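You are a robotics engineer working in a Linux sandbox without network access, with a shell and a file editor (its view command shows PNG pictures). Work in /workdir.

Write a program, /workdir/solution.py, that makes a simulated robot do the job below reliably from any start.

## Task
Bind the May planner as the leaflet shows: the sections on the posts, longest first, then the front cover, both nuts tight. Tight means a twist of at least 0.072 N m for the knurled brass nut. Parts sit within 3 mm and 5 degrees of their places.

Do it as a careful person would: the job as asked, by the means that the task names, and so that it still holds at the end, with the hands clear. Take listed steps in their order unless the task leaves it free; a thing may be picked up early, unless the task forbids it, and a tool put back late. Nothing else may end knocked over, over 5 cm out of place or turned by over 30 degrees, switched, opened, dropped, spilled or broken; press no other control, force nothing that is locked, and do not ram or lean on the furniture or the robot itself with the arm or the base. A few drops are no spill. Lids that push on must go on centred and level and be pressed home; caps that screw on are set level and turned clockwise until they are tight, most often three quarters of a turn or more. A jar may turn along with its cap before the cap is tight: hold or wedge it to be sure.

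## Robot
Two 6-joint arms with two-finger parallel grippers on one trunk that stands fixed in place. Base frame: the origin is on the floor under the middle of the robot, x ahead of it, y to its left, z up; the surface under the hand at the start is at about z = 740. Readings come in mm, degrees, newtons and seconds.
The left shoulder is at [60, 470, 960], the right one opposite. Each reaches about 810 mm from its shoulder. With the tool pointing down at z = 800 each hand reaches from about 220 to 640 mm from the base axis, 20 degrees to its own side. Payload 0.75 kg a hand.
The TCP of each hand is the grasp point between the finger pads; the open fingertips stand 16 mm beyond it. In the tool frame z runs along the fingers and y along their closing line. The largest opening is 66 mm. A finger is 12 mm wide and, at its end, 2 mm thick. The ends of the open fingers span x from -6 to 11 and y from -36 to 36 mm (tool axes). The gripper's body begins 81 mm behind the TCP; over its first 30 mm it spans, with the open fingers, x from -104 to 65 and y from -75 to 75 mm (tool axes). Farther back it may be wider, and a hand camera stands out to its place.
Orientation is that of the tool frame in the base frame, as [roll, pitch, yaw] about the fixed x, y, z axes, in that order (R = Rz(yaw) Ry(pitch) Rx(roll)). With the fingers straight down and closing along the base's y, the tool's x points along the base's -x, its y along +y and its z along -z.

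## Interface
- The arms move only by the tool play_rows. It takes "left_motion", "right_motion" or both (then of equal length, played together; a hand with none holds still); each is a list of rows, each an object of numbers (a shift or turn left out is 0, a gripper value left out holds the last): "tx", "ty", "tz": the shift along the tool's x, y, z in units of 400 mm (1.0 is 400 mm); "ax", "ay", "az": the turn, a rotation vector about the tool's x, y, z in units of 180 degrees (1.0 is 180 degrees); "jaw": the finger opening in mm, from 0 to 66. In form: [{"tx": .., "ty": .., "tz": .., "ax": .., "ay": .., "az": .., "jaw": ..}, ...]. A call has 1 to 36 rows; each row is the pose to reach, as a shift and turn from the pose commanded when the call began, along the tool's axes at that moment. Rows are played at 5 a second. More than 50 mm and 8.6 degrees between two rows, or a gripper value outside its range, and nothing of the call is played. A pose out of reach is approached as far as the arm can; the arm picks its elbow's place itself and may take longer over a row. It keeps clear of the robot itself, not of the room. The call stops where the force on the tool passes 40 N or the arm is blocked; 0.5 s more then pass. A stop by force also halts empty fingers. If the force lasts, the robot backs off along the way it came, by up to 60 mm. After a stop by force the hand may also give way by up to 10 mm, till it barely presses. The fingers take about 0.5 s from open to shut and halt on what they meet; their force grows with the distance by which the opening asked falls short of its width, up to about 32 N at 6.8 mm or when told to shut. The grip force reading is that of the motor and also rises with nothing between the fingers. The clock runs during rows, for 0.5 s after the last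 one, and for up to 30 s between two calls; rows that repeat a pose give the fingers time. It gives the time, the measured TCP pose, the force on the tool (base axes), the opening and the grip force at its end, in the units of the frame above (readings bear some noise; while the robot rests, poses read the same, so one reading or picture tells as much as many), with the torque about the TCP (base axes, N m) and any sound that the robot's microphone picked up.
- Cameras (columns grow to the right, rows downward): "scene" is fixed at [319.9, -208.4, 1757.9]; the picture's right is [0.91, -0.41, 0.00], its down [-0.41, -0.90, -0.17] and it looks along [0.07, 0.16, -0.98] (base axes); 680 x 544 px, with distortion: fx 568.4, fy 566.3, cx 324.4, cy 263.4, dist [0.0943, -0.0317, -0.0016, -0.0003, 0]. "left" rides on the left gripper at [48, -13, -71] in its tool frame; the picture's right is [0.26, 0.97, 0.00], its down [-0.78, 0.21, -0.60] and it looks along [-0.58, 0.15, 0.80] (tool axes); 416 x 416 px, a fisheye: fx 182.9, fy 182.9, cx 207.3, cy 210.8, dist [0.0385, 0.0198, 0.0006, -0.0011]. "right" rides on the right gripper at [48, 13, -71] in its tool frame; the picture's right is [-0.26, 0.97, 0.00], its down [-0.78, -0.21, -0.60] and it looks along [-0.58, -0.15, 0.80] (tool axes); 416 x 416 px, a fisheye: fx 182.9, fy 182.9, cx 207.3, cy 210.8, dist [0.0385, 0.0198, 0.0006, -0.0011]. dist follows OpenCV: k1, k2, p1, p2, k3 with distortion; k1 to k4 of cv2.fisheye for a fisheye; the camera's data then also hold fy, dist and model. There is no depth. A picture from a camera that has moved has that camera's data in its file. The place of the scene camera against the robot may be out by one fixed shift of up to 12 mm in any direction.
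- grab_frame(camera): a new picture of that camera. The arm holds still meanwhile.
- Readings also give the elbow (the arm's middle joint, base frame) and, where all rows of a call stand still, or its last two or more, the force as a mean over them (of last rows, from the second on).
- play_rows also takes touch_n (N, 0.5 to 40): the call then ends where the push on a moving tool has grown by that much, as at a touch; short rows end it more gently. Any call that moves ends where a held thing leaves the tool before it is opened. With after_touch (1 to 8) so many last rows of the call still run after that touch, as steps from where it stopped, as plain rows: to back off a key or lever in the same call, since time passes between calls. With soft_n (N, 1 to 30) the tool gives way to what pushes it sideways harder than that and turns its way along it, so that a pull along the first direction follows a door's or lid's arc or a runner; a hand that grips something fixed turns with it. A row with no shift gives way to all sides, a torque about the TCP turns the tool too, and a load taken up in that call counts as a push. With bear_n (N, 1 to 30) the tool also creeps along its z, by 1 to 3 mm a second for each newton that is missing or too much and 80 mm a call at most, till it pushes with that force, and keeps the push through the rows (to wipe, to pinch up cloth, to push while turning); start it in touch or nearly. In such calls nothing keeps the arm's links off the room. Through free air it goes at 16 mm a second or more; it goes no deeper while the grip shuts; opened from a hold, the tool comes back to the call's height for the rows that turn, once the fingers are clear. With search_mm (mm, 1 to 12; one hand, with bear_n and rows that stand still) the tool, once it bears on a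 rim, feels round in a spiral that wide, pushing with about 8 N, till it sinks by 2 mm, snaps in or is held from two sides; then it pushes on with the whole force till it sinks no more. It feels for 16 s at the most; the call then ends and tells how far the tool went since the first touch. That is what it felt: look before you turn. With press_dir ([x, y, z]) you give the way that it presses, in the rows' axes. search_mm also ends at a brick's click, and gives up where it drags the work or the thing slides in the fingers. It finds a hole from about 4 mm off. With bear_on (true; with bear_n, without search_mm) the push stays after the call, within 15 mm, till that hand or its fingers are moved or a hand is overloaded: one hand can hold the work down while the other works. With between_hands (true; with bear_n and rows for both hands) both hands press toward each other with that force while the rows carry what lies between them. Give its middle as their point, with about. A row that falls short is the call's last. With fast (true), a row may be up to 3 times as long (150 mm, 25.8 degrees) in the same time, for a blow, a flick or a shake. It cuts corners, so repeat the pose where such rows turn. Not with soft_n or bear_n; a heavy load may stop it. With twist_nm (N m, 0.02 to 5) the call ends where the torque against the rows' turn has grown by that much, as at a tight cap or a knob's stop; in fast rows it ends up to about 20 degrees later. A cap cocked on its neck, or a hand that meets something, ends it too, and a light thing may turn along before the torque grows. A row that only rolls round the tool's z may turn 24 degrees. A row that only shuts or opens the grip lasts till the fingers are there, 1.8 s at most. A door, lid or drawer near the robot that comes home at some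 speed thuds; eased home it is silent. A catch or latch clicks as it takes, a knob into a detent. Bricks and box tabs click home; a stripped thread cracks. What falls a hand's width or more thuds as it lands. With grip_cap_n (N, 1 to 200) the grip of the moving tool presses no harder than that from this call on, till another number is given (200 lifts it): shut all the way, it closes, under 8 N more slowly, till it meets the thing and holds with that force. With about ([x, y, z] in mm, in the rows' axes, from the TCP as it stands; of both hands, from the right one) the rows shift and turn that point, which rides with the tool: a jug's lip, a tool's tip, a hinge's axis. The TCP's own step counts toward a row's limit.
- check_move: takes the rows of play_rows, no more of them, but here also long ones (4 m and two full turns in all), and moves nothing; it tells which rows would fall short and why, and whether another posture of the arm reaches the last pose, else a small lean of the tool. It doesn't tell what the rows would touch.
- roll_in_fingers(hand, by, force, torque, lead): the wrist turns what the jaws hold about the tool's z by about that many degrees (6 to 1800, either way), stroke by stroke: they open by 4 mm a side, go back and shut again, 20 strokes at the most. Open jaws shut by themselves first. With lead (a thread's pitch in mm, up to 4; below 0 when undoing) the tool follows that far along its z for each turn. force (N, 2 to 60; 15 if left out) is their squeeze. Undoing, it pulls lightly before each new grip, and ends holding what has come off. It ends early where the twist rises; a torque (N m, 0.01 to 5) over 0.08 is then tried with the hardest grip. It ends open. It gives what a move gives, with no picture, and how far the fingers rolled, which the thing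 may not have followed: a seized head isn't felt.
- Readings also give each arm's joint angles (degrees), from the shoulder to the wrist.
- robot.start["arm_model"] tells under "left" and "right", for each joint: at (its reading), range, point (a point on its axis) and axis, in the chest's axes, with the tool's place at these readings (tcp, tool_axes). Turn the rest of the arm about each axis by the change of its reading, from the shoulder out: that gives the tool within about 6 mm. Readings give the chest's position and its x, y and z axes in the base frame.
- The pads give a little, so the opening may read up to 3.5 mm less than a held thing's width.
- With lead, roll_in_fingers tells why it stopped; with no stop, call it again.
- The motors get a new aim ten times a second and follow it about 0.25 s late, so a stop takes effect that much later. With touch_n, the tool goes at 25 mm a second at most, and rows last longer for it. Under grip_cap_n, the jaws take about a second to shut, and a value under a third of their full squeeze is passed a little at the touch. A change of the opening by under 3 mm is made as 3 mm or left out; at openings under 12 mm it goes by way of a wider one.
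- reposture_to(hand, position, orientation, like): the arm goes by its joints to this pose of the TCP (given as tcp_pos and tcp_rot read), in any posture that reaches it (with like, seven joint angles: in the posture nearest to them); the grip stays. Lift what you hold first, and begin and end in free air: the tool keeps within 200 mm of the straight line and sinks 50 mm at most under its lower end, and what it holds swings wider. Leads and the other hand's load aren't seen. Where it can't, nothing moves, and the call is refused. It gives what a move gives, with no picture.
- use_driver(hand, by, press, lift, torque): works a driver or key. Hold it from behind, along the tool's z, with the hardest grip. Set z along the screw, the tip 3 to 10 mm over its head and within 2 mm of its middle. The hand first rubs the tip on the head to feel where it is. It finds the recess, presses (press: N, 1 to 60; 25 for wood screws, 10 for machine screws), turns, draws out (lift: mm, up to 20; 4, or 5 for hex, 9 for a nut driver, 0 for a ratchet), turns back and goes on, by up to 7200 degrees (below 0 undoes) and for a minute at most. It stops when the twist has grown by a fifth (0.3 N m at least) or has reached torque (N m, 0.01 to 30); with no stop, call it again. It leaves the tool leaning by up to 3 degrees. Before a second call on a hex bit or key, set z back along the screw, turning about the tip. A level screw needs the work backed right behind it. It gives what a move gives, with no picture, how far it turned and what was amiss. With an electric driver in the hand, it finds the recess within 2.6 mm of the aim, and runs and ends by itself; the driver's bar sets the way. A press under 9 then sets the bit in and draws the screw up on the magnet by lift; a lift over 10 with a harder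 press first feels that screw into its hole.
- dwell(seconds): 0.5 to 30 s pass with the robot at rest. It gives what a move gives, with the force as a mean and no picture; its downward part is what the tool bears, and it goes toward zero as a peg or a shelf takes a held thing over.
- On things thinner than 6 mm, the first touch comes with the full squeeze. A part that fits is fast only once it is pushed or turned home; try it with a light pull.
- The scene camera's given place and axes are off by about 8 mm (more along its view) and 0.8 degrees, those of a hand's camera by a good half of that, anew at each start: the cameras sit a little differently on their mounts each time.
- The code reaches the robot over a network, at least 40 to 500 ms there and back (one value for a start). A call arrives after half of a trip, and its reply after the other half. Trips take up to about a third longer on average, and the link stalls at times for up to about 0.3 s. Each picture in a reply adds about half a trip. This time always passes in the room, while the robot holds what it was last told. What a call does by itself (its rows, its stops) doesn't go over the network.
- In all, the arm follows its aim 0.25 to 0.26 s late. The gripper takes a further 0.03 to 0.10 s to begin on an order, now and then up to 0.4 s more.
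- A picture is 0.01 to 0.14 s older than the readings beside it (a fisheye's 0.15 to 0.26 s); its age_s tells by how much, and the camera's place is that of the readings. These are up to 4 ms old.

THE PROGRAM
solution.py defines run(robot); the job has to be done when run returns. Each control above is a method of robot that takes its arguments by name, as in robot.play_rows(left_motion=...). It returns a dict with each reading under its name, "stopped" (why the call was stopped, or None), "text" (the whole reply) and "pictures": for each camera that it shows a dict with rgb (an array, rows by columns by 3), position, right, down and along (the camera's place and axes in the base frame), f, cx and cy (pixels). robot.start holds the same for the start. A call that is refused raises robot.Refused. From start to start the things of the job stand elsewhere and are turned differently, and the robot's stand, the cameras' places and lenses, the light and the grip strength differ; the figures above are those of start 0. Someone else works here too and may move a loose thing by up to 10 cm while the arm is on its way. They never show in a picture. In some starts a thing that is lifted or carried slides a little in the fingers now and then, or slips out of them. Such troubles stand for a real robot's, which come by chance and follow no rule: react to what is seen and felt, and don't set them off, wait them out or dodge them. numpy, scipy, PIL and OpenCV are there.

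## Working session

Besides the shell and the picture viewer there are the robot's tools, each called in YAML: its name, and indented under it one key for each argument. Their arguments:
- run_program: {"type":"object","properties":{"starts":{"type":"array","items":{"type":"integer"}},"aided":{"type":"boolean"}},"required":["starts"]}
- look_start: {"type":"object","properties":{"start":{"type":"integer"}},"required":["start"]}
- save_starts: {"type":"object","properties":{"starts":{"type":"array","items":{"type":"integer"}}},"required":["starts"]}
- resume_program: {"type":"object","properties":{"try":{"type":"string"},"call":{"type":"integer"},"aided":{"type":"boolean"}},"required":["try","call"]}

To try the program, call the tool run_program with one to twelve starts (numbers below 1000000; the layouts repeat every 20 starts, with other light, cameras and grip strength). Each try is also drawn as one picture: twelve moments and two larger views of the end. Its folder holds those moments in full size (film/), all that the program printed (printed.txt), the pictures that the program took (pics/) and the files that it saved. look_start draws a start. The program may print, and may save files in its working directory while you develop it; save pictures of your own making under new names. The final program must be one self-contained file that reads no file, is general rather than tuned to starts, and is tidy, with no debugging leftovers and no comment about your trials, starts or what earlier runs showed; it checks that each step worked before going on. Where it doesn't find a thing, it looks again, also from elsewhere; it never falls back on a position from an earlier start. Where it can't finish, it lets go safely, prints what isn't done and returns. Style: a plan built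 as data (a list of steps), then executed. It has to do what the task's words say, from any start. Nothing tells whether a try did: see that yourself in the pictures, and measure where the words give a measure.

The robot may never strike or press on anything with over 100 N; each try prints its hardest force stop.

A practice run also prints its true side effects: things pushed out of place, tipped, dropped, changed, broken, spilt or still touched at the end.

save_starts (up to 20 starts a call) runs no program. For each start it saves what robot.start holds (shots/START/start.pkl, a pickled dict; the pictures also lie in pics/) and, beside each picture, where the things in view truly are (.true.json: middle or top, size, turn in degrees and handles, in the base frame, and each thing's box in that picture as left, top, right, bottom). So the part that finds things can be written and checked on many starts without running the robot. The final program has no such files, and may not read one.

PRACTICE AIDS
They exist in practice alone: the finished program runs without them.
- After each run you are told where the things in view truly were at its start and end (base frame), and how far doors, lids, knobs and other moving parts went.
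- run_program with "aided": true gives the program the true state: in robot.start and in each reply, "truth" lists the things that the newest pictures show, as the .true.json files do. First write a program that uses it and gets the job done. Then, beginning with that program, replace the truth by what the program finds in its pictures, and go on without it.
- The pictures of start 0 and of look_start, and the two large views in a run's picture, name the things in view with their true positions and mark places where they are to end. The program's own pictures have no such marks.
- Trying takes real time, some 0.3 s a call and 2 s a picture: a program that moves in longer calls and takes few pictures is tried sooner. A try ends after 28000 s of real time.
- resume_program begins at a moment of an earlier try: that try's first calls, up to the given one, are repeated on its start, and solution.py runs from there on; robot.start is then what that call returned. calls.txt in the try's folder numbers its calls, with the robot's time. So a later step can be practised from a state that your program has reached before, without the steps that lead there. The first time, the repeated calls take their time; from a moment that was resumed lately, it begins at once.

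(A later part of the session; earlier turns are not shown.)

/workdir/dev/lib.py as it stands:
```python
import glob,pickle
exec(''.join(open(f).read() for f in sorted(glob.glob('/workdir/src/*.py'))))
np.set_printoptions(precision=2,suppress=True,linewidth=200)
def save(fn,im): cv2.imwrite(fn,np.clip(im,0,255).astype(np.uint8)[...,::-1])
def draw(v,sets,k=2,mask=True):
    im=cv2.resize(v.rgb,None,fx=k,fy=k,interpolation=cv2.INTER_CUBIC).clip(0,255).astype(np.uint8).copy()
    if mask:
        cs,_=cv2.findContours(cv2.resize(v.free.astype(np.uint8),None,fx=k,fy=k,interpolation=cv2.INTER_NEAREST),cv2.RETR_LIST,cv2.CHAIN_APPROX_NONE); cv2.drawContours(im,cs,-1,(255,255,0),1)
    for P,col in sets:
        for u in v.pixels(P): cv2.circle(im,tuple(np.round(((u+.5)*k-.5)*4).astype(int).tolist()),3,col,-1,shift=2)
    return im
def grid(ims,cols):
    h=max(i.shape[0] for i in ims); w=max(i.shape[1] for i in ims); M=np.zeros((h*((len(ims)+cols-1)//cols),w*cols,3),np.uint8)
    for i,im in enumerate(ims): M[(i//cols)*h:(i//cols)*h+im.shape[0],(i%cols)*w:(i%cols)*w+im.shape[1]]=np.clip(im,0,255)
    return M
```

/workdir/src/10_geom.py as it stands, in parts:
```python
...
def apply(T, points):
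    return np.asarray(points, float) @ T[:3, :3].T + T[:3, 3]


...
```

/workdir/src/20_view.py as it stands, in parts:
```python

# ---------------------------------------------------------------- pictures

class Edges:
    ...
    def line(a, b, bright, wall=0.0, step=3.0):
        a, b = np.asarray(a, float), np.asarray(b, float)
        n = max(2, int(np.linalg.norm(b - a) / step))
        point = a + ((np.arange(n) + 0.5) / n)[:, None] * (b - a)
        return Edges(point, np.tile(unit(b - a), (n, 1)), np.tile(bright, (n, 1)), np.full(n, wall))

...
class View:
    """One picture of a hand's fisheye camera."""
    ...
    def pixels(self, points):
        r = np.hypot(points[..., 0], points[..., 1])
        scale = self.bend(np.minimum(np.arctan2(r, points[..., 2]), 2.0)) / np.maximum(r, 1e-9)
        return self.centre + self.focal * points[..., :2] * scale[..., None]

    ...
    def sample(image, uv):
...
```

View /tmp/a.png

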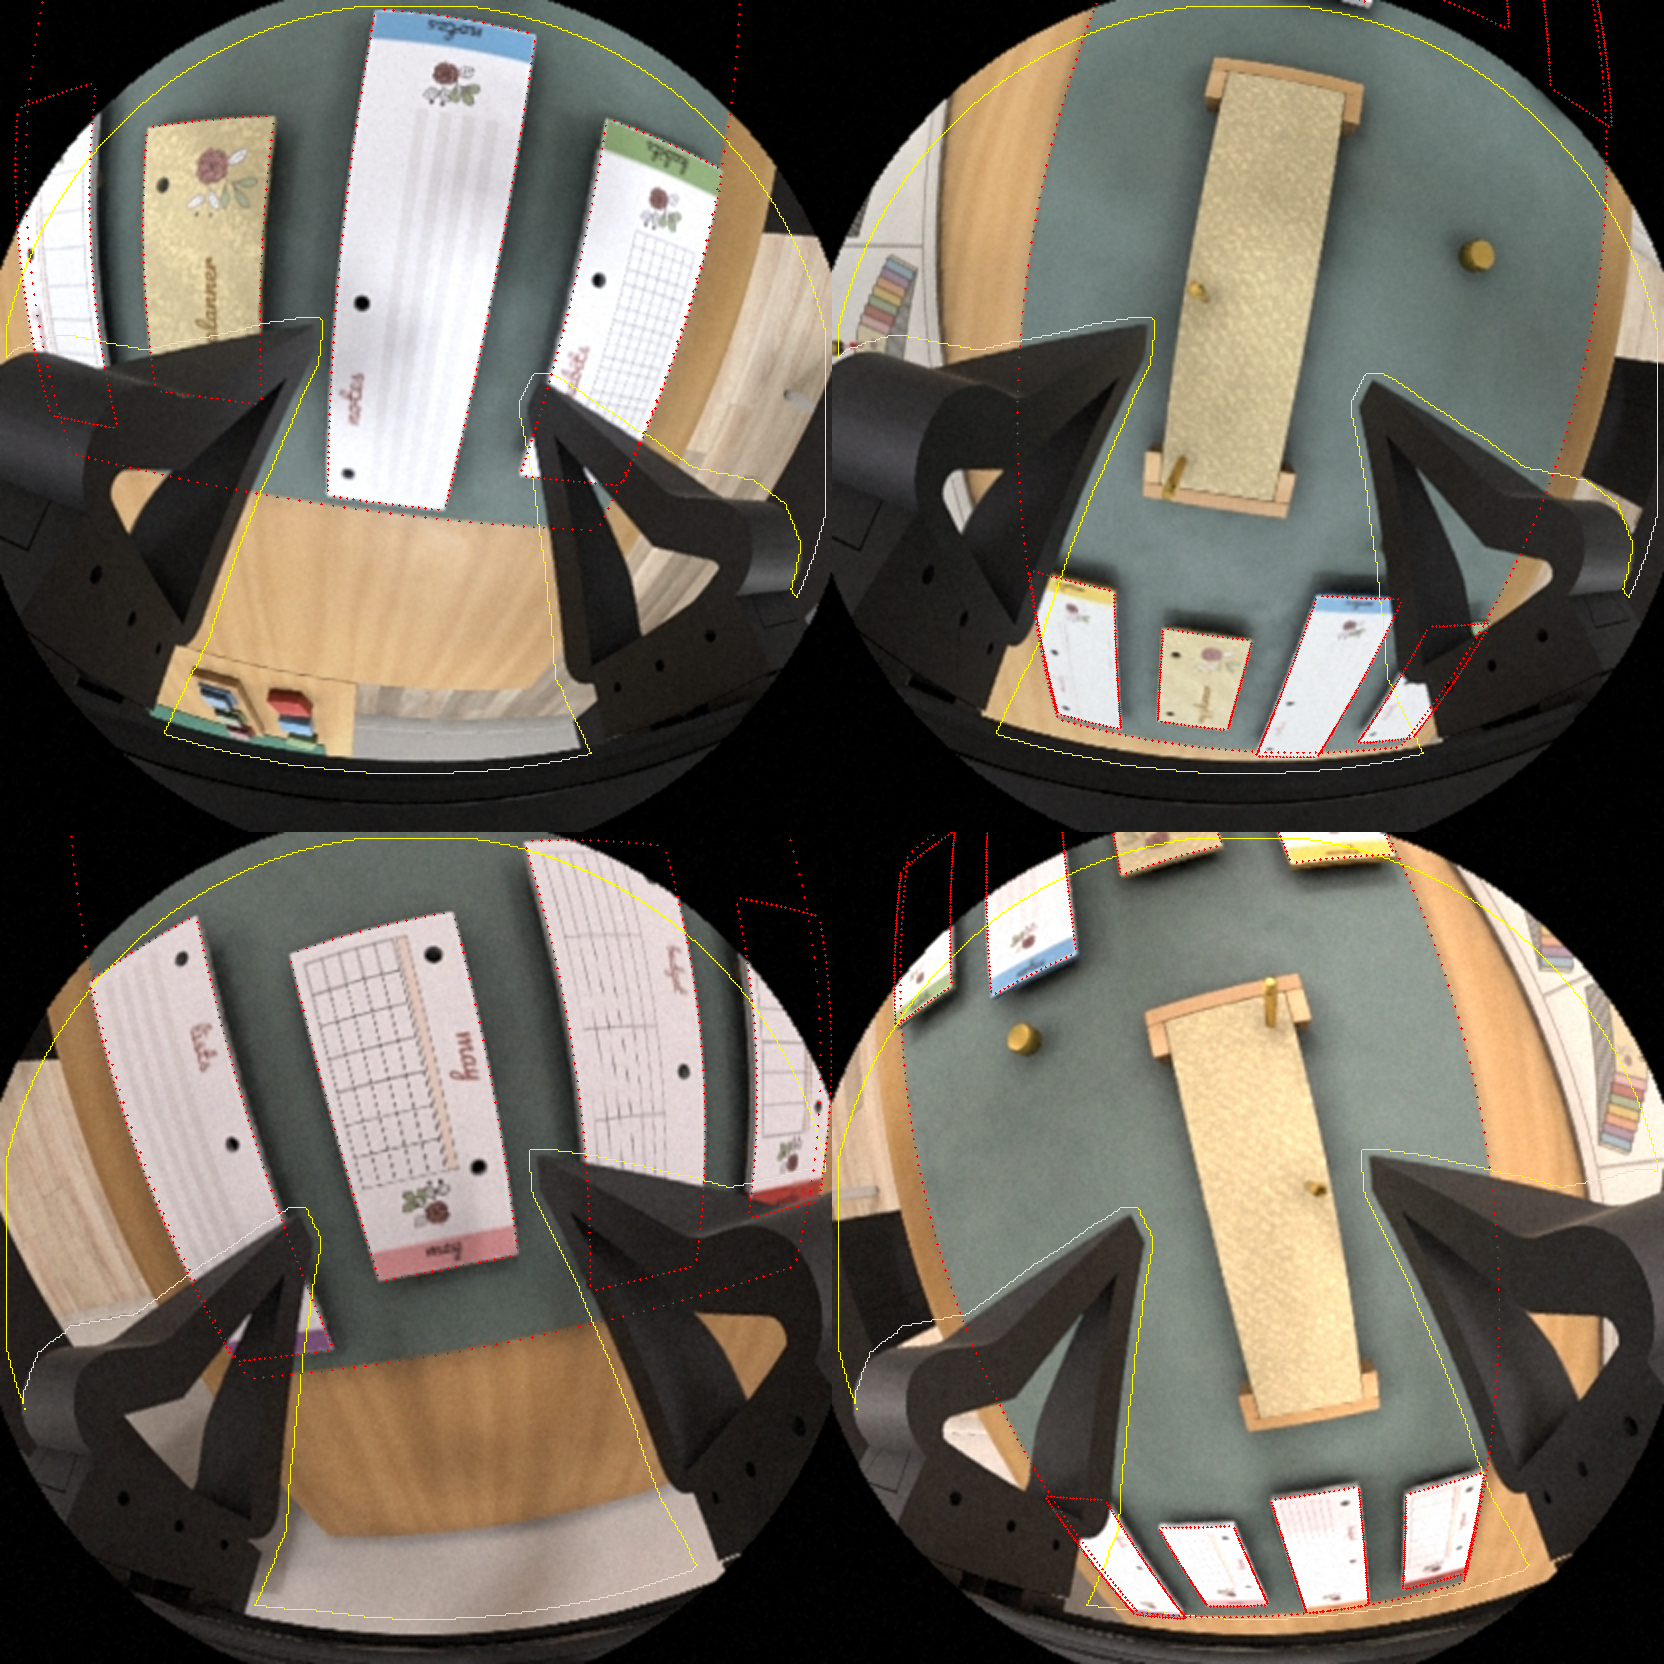

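```bash
cd /workdir; cat > /tmp/t.py <<'EOF'
exec(open('dev/lib.py').read())
out=pickle.load(open('/tmp/poses.pkl','rb'))
def ortho(v,T,z,x0,x1,y0,y1,s):
    xs=np.arange(x1,x0,-1/s); ys=np.arange(y1,y0,-1/s)
    P=np.stack(np.broadcast_arrays(xs[:,None],ys[None,:],z),-1)
    im=v.sample(v.rgb,v.pixels(apply(T,P))).clip(0,255).astype(np.uint8).copy()
    for x in range(int(x0)//10*10+10,int(x1),10): cv2.line(im,(0,int((x1-x)*s)),(12,int((x1-x)*s)),(255,0,0)); cv2.putText(im,str(x),(14,int((x1-x)*s)+4),0,.35,(255,0,0))
    for y in range(int(y0)//10*10+10,int(y1),10): cv2.line(im,(int((y1-y)*s),0),(int((y1-y)*s),12),(255,0,0)); cv2.putText(im,str(y),(int((y1-y)*s)-8,24),0,.35,(255,0,0))
    return im
ims=[]
for k in [(6,'left'),(0,'right'),(8,'right')]:
    tag,r,T,mount,*_=out[k][-1]; v=View(r['pictures'][k[1]]); ims.append(ortho(v,T,15,5,95,-120,120,7))
save('/tmp/a.png',grid(ims,1))
# holes
secs=[(-42.5,255,196,4),(-127.5,-255,184,4),(42.5,-255,172,4),(127.5,255,160,4),(-127.5,255,148,4),(127.5,-255,136,4),(-42.5,-255,124,4),(42.5,255,112,3)]
H={0:[],1:[]}
for k,Ls in out.items():
    for tag,r,T,*_ in Ls:
        if 'pick' not in tag: continue
        v=View(r['pictures'][k[1]]); eye=inv(T)[:3,3]
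        for x,y,l,t in secs:
            for j,d in enumerate((14,88)):
                c=np.array([x+18.5,y+l/2-d,9+t]); e=eye-c
                if np.hypot(*e[:2])>0.35*e[2] or t==3: continue
                g=np.arange(-6,6.01,.1); P=np.stack(np.broadcast_arrays(c[0]+g[:,None],c[1]+g[None,:],c[2]),-1)
                a=v.sample(v.value,v.pixels(apply(T,P))); m=a<np.median(a)*0.72
                H[j].append([18.5+g[np.nonzero(m)[0]].mean(),d-g[np.nonzero(m)[1]].mean(),2*np.sqrt(m.sum()*.01/np.pi),e[0]/e[2],-e[1]/e[2]])
for j in H:
    A=np.array(H[j]); print(len(A),np.median(A,0),A.std(0),np.polyfit(A[:,3],A[:,0],1),np.polyfit(A[:,4],A[:,1],1))
EOF
python3 /tmp/t.py
```

```text
3 [18.14 14.11  5.86  0.15  0.18] [0.05 0.05 0.09 0.04 0.01] [ 1.22 17.96] [ 1.21 13.87]
32 [17.93 87.84  5.89 -0.08 -0.05] [0.11 0.22 0.2  0.14 0.13] [ 0.48 17.97] [ 1.17 87.92]
```

View /tmp/a.png

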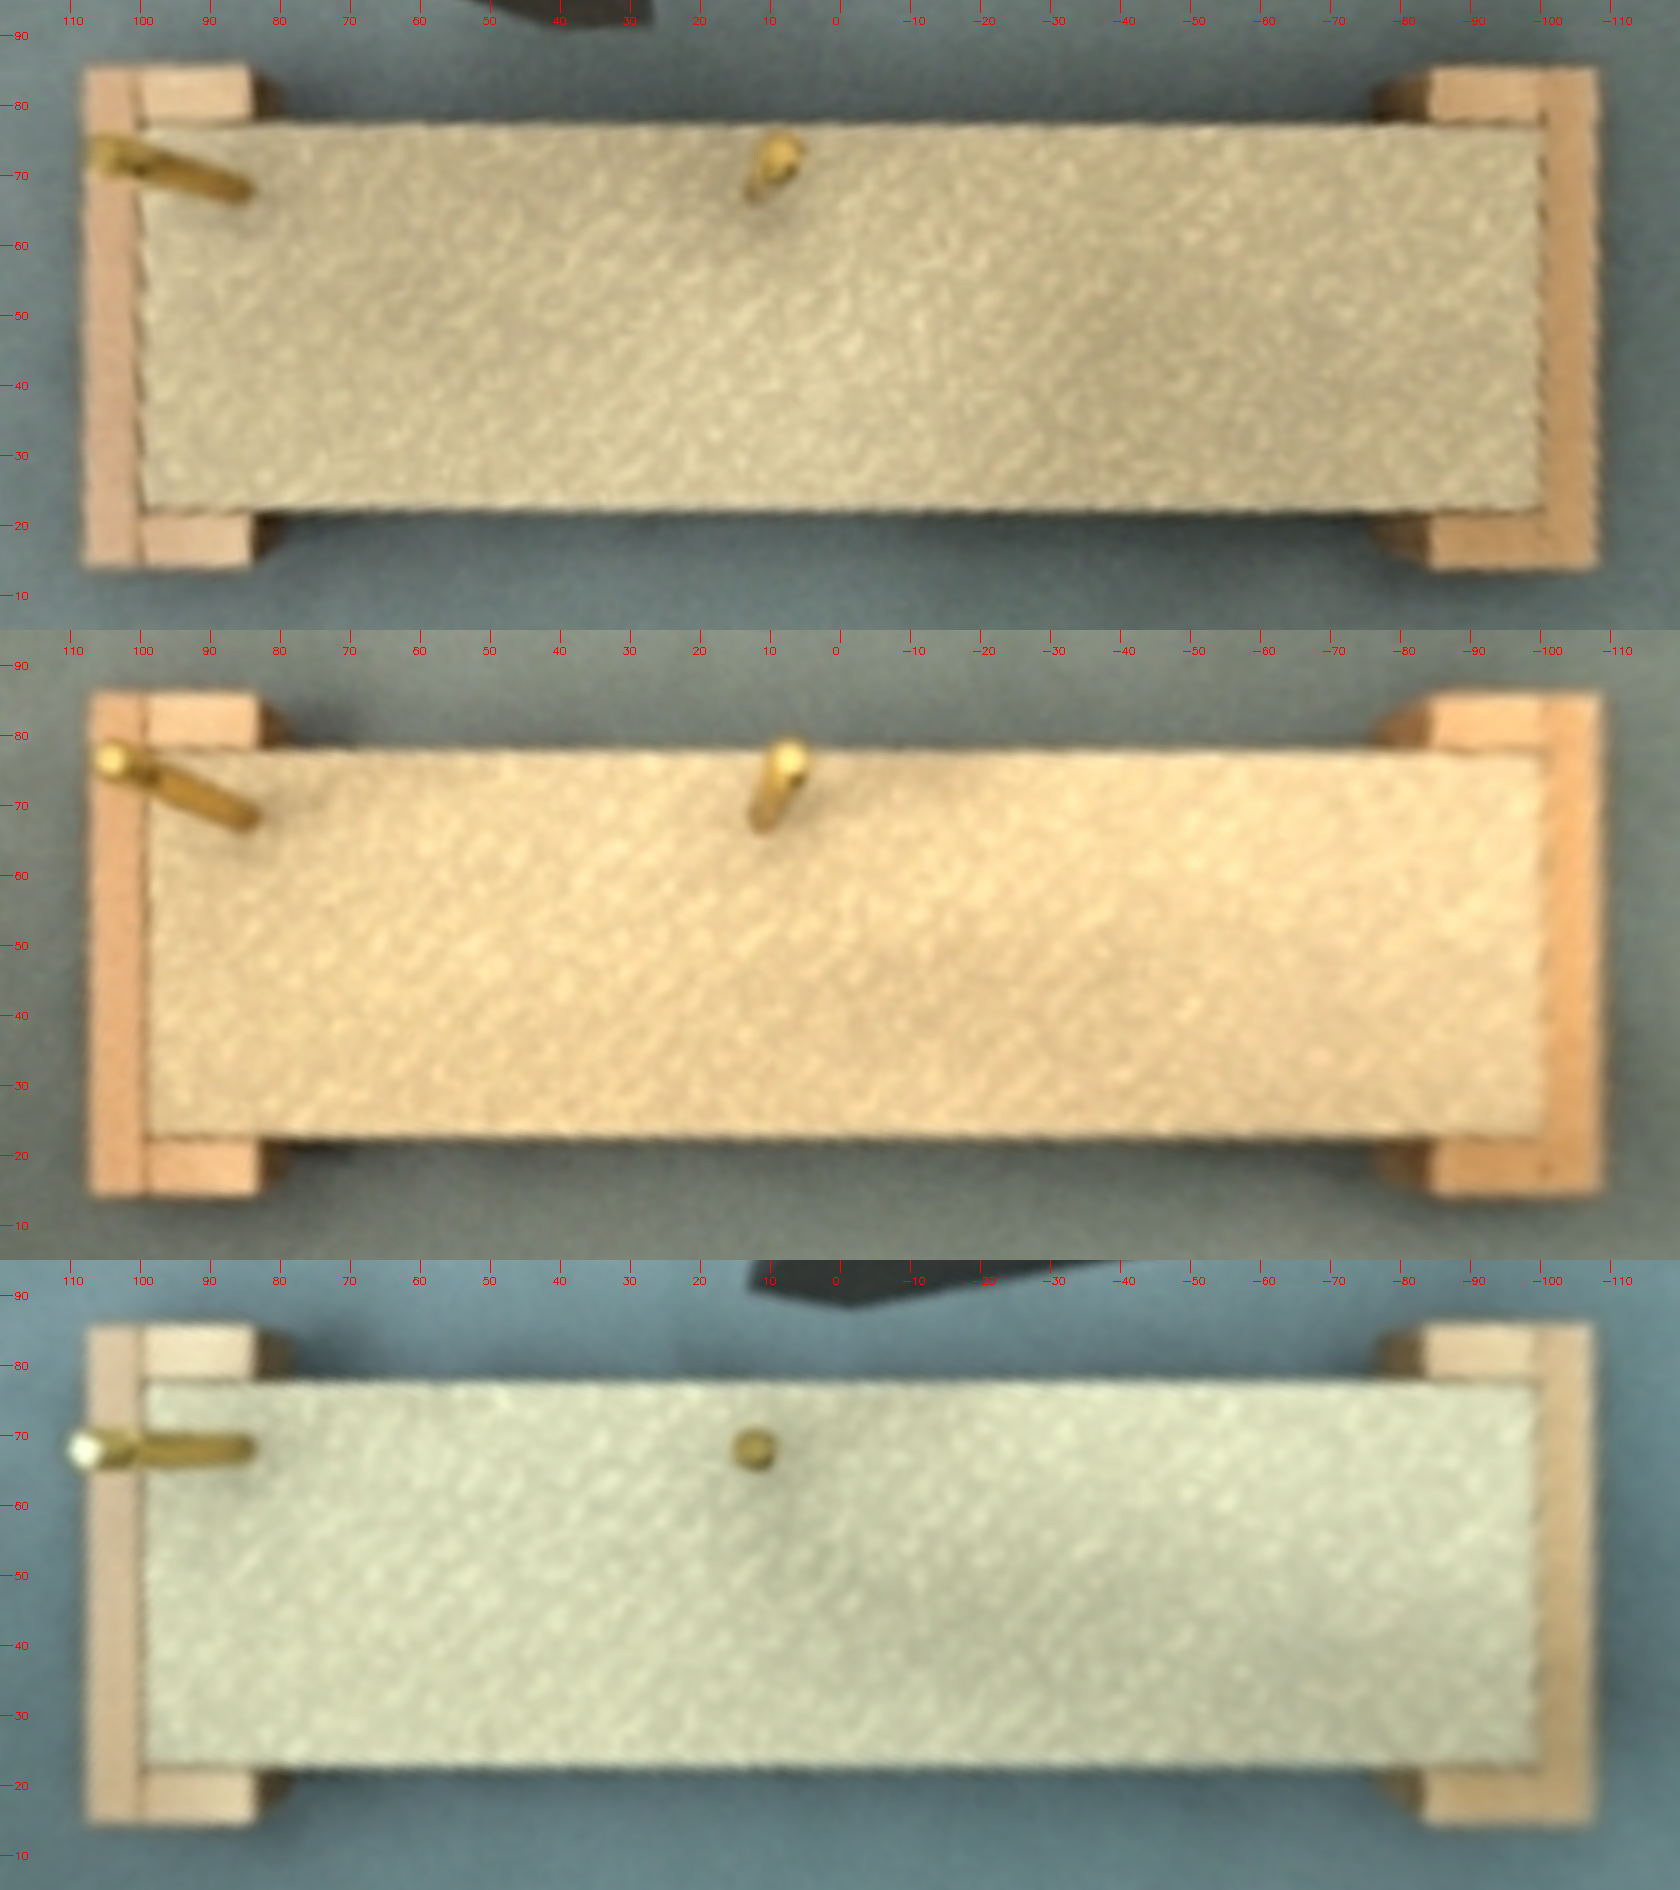

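```bash
cd /workdir; ls; ls src dev runs; cat src/00_head.py src/10_geom.py src/20_view.py
```

```text
dev
pics
runs
shots
solution.py
src
start0
dev:
base0.py
e1.py
e2.py
e3.py
kin0.py
lib.py
mont.py
vis0.py

runs:
003_start4
004_start4
005_start0
005_start10
005_start6
005_start8
005_start9
006_start0
006_start6
006_start8

src:
00_head.py
10_geom.py
20_view.py
import cv2
import numpy as np
from scipy.optimize import least_squares
from scipy.spatial import ConvexHull
from scipy.spatial.transform import Rotation

LENS_CIRCLE = 0.505
EDGE_NOISE = 0.35
FINGER_SOLIDS = (
    [(8.2, 0, 16.3), (-1.5, 0, 16.3), (8.2, 2.1, 16.3), (-1.5, 2.1, 16.3), (18, 5.5, -35), (18, 24, -35),
     (-27, 6.5, -53), (-27, 26, -53), (18, 7, -75), (18, 27, -75), (-20, 7, -75), (-20, 27, -75)],
    [(18, 6, -33), (18, 27, -33), (24, 6, -38), (24, 27, -38), (26, 6, -46), (26, 27, -46),
     (24, 6, -53), (24, 27, -53), (18, 6, -58), (18, 27, -58)])
PALM_SOLID = [(x, y, z) for x in (-104, 15) for y in (-75, 75) for z in (-75, -100)]


# ---------------------------------------------------------------- geometry

X, Y, Z = np.eye(3)


def unit(v):
    return v / np.maximum(np.linalg.norm(v, axis=-1, keepdims=True), 1e-12)


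def pose(shift=(0, 0, 0), turn=(0, 0, 0)):
    """A 4 x 4 pose from a shift and a rotation vector in degrees."""
    T = np.eye(4)
    T[:3, :3] = Rotation.from_rotvec(np.asarray(turn, float), degrees=True).as_matrix()
    T[:3, 3] = shift
    return T


def frame(origin, x, y, z):
    """The pose nearest to the given origin and axes."""
    u, _, vt = np.linalg.svd(np.column_stack([x, y, z]))
    T = pose(origin)
    T[:3, :3] = u @ vt
    return T


def inv(T):
    I = np.eye(4)
    I[:3, :3] = T[:3, :3].T
    I[:3, 3] = -T[:3, :3].T @ T[:3, 3]
    return I


def apply(T, points):
    return np.asarray(points, float) @ T[:3, :3].T + T[:3, 3]


def turn_of(T):
    return Rotation.from_matrix(T[:3, :3]).as_rotvec(degrees=True)


def six(T):
    """Shift and rotation vector of a pose as one vector."""
    return np.r_[T[:3, 3], turn_of(T)]


def between(A, B, share):
    T = A @ pose(turn=share * turn_of(inv(A) @ B))
    T[:3, 3] = A[:3, 3] + share * (B[:3, 3] - A[:3, 3])
    return T


def heading(T):
    return np.degrees(np.arctan2(T[1, 0] - T[0, 1], T[0, 0] + T[1, 1]))


def tilt(T):
    return np.degrees(np.arccos(np.clip(abs(T[2, 2]), 0, 1)))


def wrap(angle, period=360.0):
    return (angle + period / 2) % period - period / 2


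# ---------------------------------------------------------------- pictures

class Edges:
    """Sample points on a body's outline.

    Each has its place, the way along the edge, the way toward the brighter side and the
    height of the wall that drops from it (0 where only the outline can be seen).
    """

    def __init__(self, point=(), along=(), bright=(), wall=()):
        self.point, self.along, self.bright = (np.reshape(a, (-1, 3)) for a in (point, along, bright))
        self.wall = np.asarray(wall, float)

    @staticmethod
    def line(a, b, bright, wall=0.0, step=3.0):
        a, b = np.asarray(a, float), np.asarray(b, float)
        n = max(2, int(np.linalg.norm(b - a) / step))
        point = a + ((np.arange(n) + 0.5) / n)[:, None] * (b - a)
        return Edges(point, np.tile(unit(b - a), (n, 1)), np.tile(bright, (n, 1)), np.full(n, wall))

    @staticmethod
    def rectangle(x0, x1, y0, y1, z=0.0, wall=0.0, step=3.0, sign=1):
        m = 1.5
        return (Edges.line((x0, y0 + m, z), (x0, y1 - m, z), sign * X, wall, step)
                + Edges.line((x1, y0 + m, z), (x1, y1 - m, z), -sign * X, wall, step)
                + Edges.line((x0 + m, y0, z), (x1 - m, y0, z), sign * Y, wall, step)
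                + Edges.line((x0 + m, y1, z), (x1 - m, y1, z), -sign * Y, wall, step))

    def __add__(self, other):
        return Edges(*(np.concatenate([getattr(self, k), getattr(other, k)])
                       for k in ("point", "along", "bright", "wall")))

    def __getitem__(self, pick):
        return Edges(self.point[pick], self.along[pick], self.bright[pick], self.wall[pick])

    def __len__(self):
        return len(self.wall)

    def moved(self, T):
        R = T[:3, :3].T
        return Edges(apply(T, self.point), self.along @ R, self.bright @ R, self.wall)


class Box:
    """A solid that hides what lies behind it."""

    def __init__(self, low, high, T=None):
        self.low, self.high = np.asarray(low, float), np.asarray(high, float)
        self.T = np.eye(4) if T is None else T

    def moved(self, T):
        return Box(self.low, self.high, T @ self.T)

    def hides(self, eye, points, margin):
        I = inv(self.T)
        eye = apply(I, eye)
        ray = apply(I, points) - eye
        ray[abs(ray) < 1e-9] = 1e-9
        grow = np.array([margin, margin, 0])
        a, b = (self.low - grow - eye) / ray, (self.high + grow - eye) / ray
        enter, leave = np.minimum(a, b).max(-1), np.maximum(a, b).min(-1)
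        return (enter < leave) & (leave > 0) & ((1 - enter) * np.linalg.norm(ray, axis=-1) > 0.5)


class Fit:
    """A body's pose in the camera's frame, with the evidence for it."""

    def __init__(self, T, cov, used, seen, rms):
        self.T, self.cov, self.used, self.seen, self.rms = T, cov, used, seen, rms
        self.share = used / max(seen, 1)
        self.sigma = np.sqrt(np.diag(cov))


class View:
    """One picture of a hand's fisheye camera."""

    def __init__(self, picture):
        self.rgb = np.asarray(picture["rgb"], np.float32)
        self.focal = np.array([picture["f"], picture["fy"]], float)
        self.centre = np.array([picture["cx"], picture["cy"]], float)
        self.dist = np.asarray(picture["dist"], float)
        self.read = frame(picture["position"], picture["right"], picture["down"], picture["along"])
        self.value = cv2.GaussianBlur(self.rgb, (0, 0), 0.6).max(2)
        height, width = self.value.shape
        v, u = np.mgrid[:height, :width]
        self.lens = ((np.hypot(u - self.centre[0], v - self.centre[1]) < LENS_CIRCLE * width)
                     & (np.minimum(u, width - 1 - u) > 2) & (np.minimum(v, height - 1 - v) > 2))
        self.free = self.lens.copy()

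    def bend(self, theta):
        k, t2 = self.dist, theta * theta
        return theta * (1 + t2 * (k[0] + t2 * (k[1] + t2 * (k[2] + t2 * k[3]))))

    def pixels(self, points):
        r = np.hypot(points[..., 0], points[..., 1])
        scale = self.bend(np.minimum(np.arctan2(r, points[..., 2]), 2.0)) / np.maximum(r, 1e-9)
        return self.centre + self.focal * points[..., :2] * scale[..., None]

    def rays(self, uv):
        m = (np.asarray(uv, float) - self.centre) / self.focal
        r = np.maximum(np.linalg.norm(m, axis=-1), 1e-9)
        table = np.linspace(0, 2, 800)
        theta = np.interp(r, self.bend(table), table)
        return np.concatenate([m * (np.sin(theta) / r)[..., None], np.cos(theta)[..., None]], -1)

    @staticmethod
    def sample(image, uv):
        grid = np.asarray(uv, np.float32).reshape(-1, 2)
        count = len(grid)
        grid = np.concatenate([grid, np.zeros((256 - count % 256, 2), np.float32)]).reshape(-1, 256, 2)
        if image.dtype == bool:
            out = cv2.remap(image.astype(np.uint8), grid, None, cv2.INTER_NEAREST) > 0
        else:
            out = cv2.remap(image, grid, None, cv2.INTER_CUBIC)
        return out.reshape((-1,) + image.shape[2:])[:count].reshape(np.shape(uv)[:-1] + image.shape[2:])

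    def visible(self, points, solids=(), margin=1.5):
        """Which points (camera frame) are in the picture and hidden by no finger or solid."""
        seen = self.sample(self.free, self.pixels(points))
        for solid in solids:
            seen &= ~solid.hides(np.zeros(3), points, margin)
        return seen

    def find_edges(self, edges, reach):
        """For each sample (camera frame), the nearest strong edge across it in the picture."""
        uv = self.pixels(edges.point)
        tangent = unit(self.pixels(edges.point + 0.1 * edges.along) - uv)
        normal = tangent[:, ::-1] * [-1, 1]
        normal *= np.sign(((self.pixels(edges.point + 0.1 * edges.bright) - uv) * normal).sum(1))[:, None]
        offset = np.arange(-reach - 1.5, reach + 1.6, 0.25)
        grid = uv[:, None] + offset[None, :, None] * normal[:, None]
        profile = sum(self.sample(self.value, grid + s * tangent[:, None]) for s in (-1, 0, 1)) / 3
        rise = profile[:, 8:] - profile[:, :-8]
        level = (profile[:, 8:] + profile[:, :-8]) / 2
        offset = offset[4:-4]
        peak = (rise[:, 1:-1] >= rise[:, :-2]) & (rise[:, 1:-1] > rise[:, 2:])
        peak &= rise[:, 1:-1] > 9 + 0.07 * level[:, 1:-1]
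        if reach > 4:
            peak &= self.sample(self.free, grid[:, 5:-5])
        score = peak * np.sqrt(abs(rise[:, 1:-1])) * np.exp(-0.5 * (offset[1:-1] / reach) ** 2)
        k, i = np.arange(len(uv)), score.argmax(1) + 1
        before, top, after = rise[k, i - 1], rise[k, i], rise[k, i + 1]
        shift = offset[i] + 0.125 * (before - after) / np.minimum(before - 2 * top + after, -1e-6)
        return uv + np.clip(shift, -reach, reach)[:, None] * normal, normal, score.max(1) > 0

    def fit(self, T, edges, sigma, reaches=(8, 5, 3, 2), solids=(), pivot=(0, 0, 0)):
        """Lay a body's edges on the picture.

        T is the guess of its pose in the camera's frame and sigma how far that may be out
        (mm, degrees; along the body's axes, about the pivot).
        """
        T = T @ pose(pivot)
        edges = edges.moved(pose(-np.asarray(pivot, float)))
        prior = 1 / np.asarray(sigma, float) ** 2
        x, cov, used, seen, rms = np.zeros(6), np.diag(1 / prior), 0, 0, np.inf
        for reach in reaches:
            now = T @ pose(x[:3], x[3:])
            shown = edges[self.visible(apply(now, edges.point), solids)]
            if len(shown) < 6:
                used = 0
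                break
            eye = inv(now)[:3, 3]
            wall = shown.wall * (((eye - shown.point) * shown.bright).sum(1) < 0)
            shown.point = shown.point - 0.5 * wall[:, None] * Z
            found, normal, hit = self.find_edges(shown.moved(now), reach)

            def miss(v, points=shown.point):
                return ((self.pixels(apply(T @ pose(v[:3], v[3:]), points)) - found) * normal).sum(1)

            spread = np.hypot(EDGE_NOISE, 1.5 * (miss(x, shown.point + 0.5 * wall[:, None] * Z) - miss(x)))
            for _ in range(4):
                r = miss(x)
                J = np.column_stack([(miss(x + 0.01 * e) - r) / 0.01 for e in np.eye(6)])
                width = np.hypot(spread, 0.12 * reach if reach > 2 else 0)
                w = hit / width ** 2 / (1 + (r / (1.5 * width)) ** 2) ** (1 if reach > 3 else 2)
                H = J.T @ (J * w[:, None]) + np.diag(prior)
                x = x - np.linalg.solve(H, J.T @ (w * r) + prior * x)
            r, sharp = miss(x), spread < 1.0
            good = hit & sharp & (abs(r) < 2.5 * spread)
            cov, used, seen = np.linalg.inv(H), int(good.sum()), int(sharp.sum())
            rms = float(np.sqrt(np.mean(r[good] ** 2))) if used else np.inf
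        return Fit(T @ pose(x[:3], x[3:]) @ pose(-np.asarray(pivot, float)), cov, used, seen, rms)

    def fit_wide(self, T, edges, sigma, solids=(), pivot=(0, 0, 0), tries=60):
        """Like fit, for a rough guess: first the best of many poses around it is picked."""
        random = np.random.default_rng(0)
        pivot = np.asarray(pivot, float)
        thin = edges[::max(1, len(edges) // 250)]
        ranked = []
        for v in np.vstack([np.zeros(6), random.normal(size=(tries, 6)) * 0.8 * np.asarray(sigma)]):
            guess = T @ pose(pivot) @ pose(v[:3], v[3:]) @ pose(-pivot)
            shown = thin.moved(guess)
            shown = shown[self.visible(shown.point, solids)]
            if len(shown) > 6:
                ranked.append((self.find_edges(shown, 5)[2].sum() - 0.3 * len(shown), guess))
        ranked.sort(key=lambda entry: -entry[0])
        fits = [self.fit(guess, edges, sigma, (14, 9, 6, 4, 3, 2, 2), solids, pivot)
                for guess in [T] + [guess for _, guess in ranked[:4]]]
        return max(fits, key=lambda f: f.used * f.share)

    def mask_hand(self, tool, jaw):
        """Mark what the fingers and the gripper's body hide; tool is its pose in the camera's frame."""
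        hidden = np.zeros(self.value.shape, np.uint8)
        solids = [np.array(part) * (1, side, 1) + (0, side * jaw / 2, 0)
                  for side in (-1, 1) for part in FINGER_SOLIDS] + [np.array(PALM_SOLID)]
        share = np.linspace(0, 1, 12)[:, None]
        for corners in solids:
            for face in ConvexHull(corners).simplices:
                a, b, c = corners[face]
                rim = np.vstack([a + share * (b - a), b + share * (c - b), c + share * (a - c)])
                cv2.fillPoly(hidden, [np.round(self.pixels(apply(tool, rim))).astype(np.int32)], 1)
        self.free = self.lens & (cv2.dilate(hidden, np.ones((3, 3)), iterations=3) == 0)
```

```bash
cd /workdir; cat dev/lib.py dev/base0.py dev/kin0.py dev/e3.py
```

```text
import glob,pickle
exec(''.join(open(f).read() for f in sorted(glob.glob('/workdir/src/*.py'))))
np.set_printoptions(precision=2,suppress=True,linewidth=200)
def save(fn,im): cv2.imwrite(fn,np.clip(im,0,255).astype(np.uint8)[...,::-1])
def draw(v,sets,k=2,mask=True):
    im=cv2.resize(v.rgb,None,fx=k,fy=k,interpolation=cv2.INTER_CUBIC).clip(0,255).astype(np.uint8).copy()
    if mask:
        cs,_=cv2.findContours(cv2.resize(v.free.astype(np.uint8),None,fx=k,fy=k,interpolation=cv2.INTER_NEAREST),cv2.RETR_LIST,cv2.CHAIN_APPROX_NONE); cv2.drawContours(im,cs,-1,(255,255,0),1)
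    for P,col in sets:
        for u in v.pixels(P): cv2.circle(im,tuple(np.round(((u+.5)*k-.5)*4).astype(int).tolist()),3,col,-1,shift=2)
    return im
def grid(ims,cols):
    h=max(i.shape[0] for i in ims); w=max(i.shape[1] for i in ims); M=np.zeros((h*((len(ims)+cols-1)//cols),w*cols,3),np.uint8)
    for i,im in enumerate(ims): M[(i//cols)*h:(i//cols)*h+im.shape[0],(i%cols)*w:(i%cols)*w+im.shape[1]]=np.clip(im,0,255)
    return M
import numpy as np, pickle, time
from scipy.spatial.transform import Rotation as Rot

def T_of(pos, R):
    T=np.eye(4); T[:3,:3]=R; T[:3,3]=pos; return T
def read_pose(r, side):
    return T_of(r[side+'_tcp_pos'], Rot.from_euler('xyz', r[side+'_tcp_rot'], degrees=True).as_matrix())
def down(yaw, lean=0.0, lean_dir=0.0):
    """tool x points along azimuth yaw; wrist displaced toward azimuth lean_dir"""
    a=np.radians(yaw); x=np.array([np.cos(a),np.sin(a),0]); z=np.array([0,0,-1.]); y=np.cross(z,x)
    R=np.c_[x,y,z]
    b=np.radians(lean_dir); ax=np.cross([0,0,1],[np.cos(b),np.sin(b),0])
    return Rot.from_rotvec(ax*np.radians(lean)).as_matrix()@R
def row(D, jaw=None):
    rv=Rot.from_matrix(D[:3,:3]).as_rotvec()/np.pi
    d=dict(tx=D[0,3]/400,ty=D[1,3]/400,tz=D[2,3]/400,ax=rv[0],ay=rv[1],az=rv[2])
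    d={k:float(v) for k,v in d.items()}
    if jaw is not None: d['jaw']=float(jaw)
    return d
def interp(A,B,s):
    rv=Rot.from_matrix(A[:3,:3].T@B[:3,:3]).as_rotvec()
    return T_of(A[:3,3]*(1-s)+B[:3,3]*s, A[:3,:3]@Rot.from_rotvec(rv*s).as_matrix())
def P(*a):
    with open('dbg.txt','a') as f: print(*a,file=f)
class Bot:
    def __init__(s, robot):
        s.robot=robot; s.last=robot.start
        s.cmd={h:read_pose(robot.start,h) for h in ('left','right')}
        s.log=[]
    def keep(s,r,tag=''):
        s.last=r; s.log.append((tag,{h:s.cmd[h].copy() for h in s.cmd},r)); return r
    def move(s, goals, jaw=None, step=25., turn=7., hold=0, **kw):
        n=1
        for h,G in goals.items():
            D=np.linalg.inv(s.cmd[h])@G
            n=max(n,int(np.ceil(np.linalg.norm(D[:3,3])/step)),int(np.ceil(np.degrees(Rot.from_matrix(D[:3,:3]).magnitude())/turn)))
        n=min(n,36-hold)
        a={}
        for h,G in goals.items():
            inv=np.linalg.inv(s.cmd[h])
            a[h+'_motion']=[row(inv@interp(s.cmd[h],G,min(1,(i+1)/n)),jaw) for i in range(n+hold)]
        r=s.robot.play_rows(**a,**kw)
        for h,G in goals.items(): s.cmd[h]=G.copy()
        if r['stopped']:
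            print('stopped',r['stopped'])
            for h in goals: s.cmd[h]=read_pose(r,h)
        return s.keep(r,'move')
    def grab(s,c,tag=''):
        r=dict(s.last); r.update(s.robot.grab_frame(camera=c)); return s.keep(r,'grab '+tag)
    def show(s,h):
        M=read_pose(s.last,h); D=np.linalg.inv(s.cmd[h])@M
        P(h,'t',s.last['clock'],'pos',M[:3,3].round(1),'err',(M[:3,3]-s.cmd[h][:3,3]).round(1),'rot err',np.degrees(s.cmd[h][:3,:3]@Rot.from_matrix(D[:3,:3]).as_rotvec()).round(2),'F',s.last[h+'_force'],'tq',s.last[h+'_wrist_torque'],'w',s.last[h+'_gripper_width'],s.last[h+'_gripper_force'],'q',s.last[h+'_joint angles'])
    def save(s):
        pickle.dump(s.log,open('log.pkl','wb'))
import numpy as np
from scipy.spatial.transform import Rotation as Rot
J=[0,1,3,4,5,6]
class Kin:
    def __init__(s,start,h):
        m=start['arm_model'][h]; C=np.array(start['chest axes']).T; o=np.array(start['chest position'])
        s.q0=np.radians(np.array(m['at'])[J]); s.pt=np.array(m['point'])[J]@C.T+o; ax=np.array(m['axis'])[J]@C.T; s.ax=ax/np.linalg.norm(ax,axis=1)[:,None]
        s.T0=np.eye(4); U,_,V=np.linalg.svd(C@np.array(m['tool_axes']).T); s.T0[:3,:3]=U@V; s.T0[:3,3]=C@m['tcp']+o
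    def fk(s,q,jac=False):
        T=np.eye(4); A=[];Pp=[]
        for a,p,d in zip(s.ax,s.pt,q-s.q0):
            A.append(T[:3,:3]@a); Pp.append(T[:3,:3]@p+T[:3,3])
            S=np.eye(4); S[:3,:3]=Rot.from_rotvec(a*d).as_matrix(); S[:3,3]=p-S[:3,:3]@p; T=T@S
        T=T@s.T0
        if not jac: return T
        A=np.array(A); return T,np.vstack([np.cross(A,T[:3,3]-np.array(Pp)).T,A.T])
    def ik(s,G,q):
        q=q.copy()
        for _ in range(50):
            T,Jm=s.fk(q,True); e=np.r_[G[:3,3]-T[:3,3],Rot.from_matrix(G[:3,:3]@T[:3,:3].T).as_rotvec()]
            d=np.linalg.solve(Jm,e); q+=d*min(1,0.2/max(abs(d).max(),1e-9))
            if abs(d).max()<1e-7: break
        return q
def run(robot):
    b=Bot(robot)
    def both(x,y,z,lean=12,jaw=None,tag='',hold=2,yaw=0):
        b.move({'left':T_of((x,y-25,z),down(-90+yaw,lean,90)),'right':T_of((x,-y-25,z),down(90-yaw,lean,-90))},jaw=jaw,hold=hold,step=35,turn=8)
        b.grab('left',tag); b.grab('right',tag)
    both(400,300,950,0,tag='survey')
    both(440,470,830,0,jaw=66,tag='jaw')
    for j in (55,44,33,20):
        both(440,470,830,0,jaw=j,tag='jaw',hold=4)
    both(440,300,880,12,jaw=66,tag='far')
    for x in (313,398,483,560):
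        both(x,290,810,12,tag='pick')
    both(450,290,860,12,tag='pick',yaw=20)
    both(450,290,860,0,tag='pick',yaw=-20)
    b.move({'right':T_of((400,-350,900),down(90,12,-90))})
    def one(h,x,y,z,lean=12,tag=''):
        s=1 if h=='left' else -1
        b.move({h:T_of((x,y,z),down(-90*s,lean,90*s))},hold=2); b.grab(h,tag); b.show(h)
    for p in [(445,20,870),(445,20,835),(448,20,835),(451,20,835),(448,20,835),(445,20,835),(445,23,835),(445,26,835),(445,23,835),(445,20,835),(445,20,830),(445,20,825),(445,20,830),(400,60,835)]:
        one('left',*p,tag='stack')
    one('left',490,25,840,25,tag='stack')
    b.move({'left':T_of((400,350,900),down(-90,12,90))})
    for p in [(445,-20,870),(445,-20,835),(448,-20,835),(451,-20,835),(448,-20,835),(445,-20,835),(445,-23,835),(445,-26,835),(445,-23,835),(445,-20,835),(445,-20,830),(445,-20,825),(445,-20,830),(400,-60,835)]:
        one('right',*p,tag='stack')
    one('right',490,-25,840,25,tag='stack')
    b.save()
```

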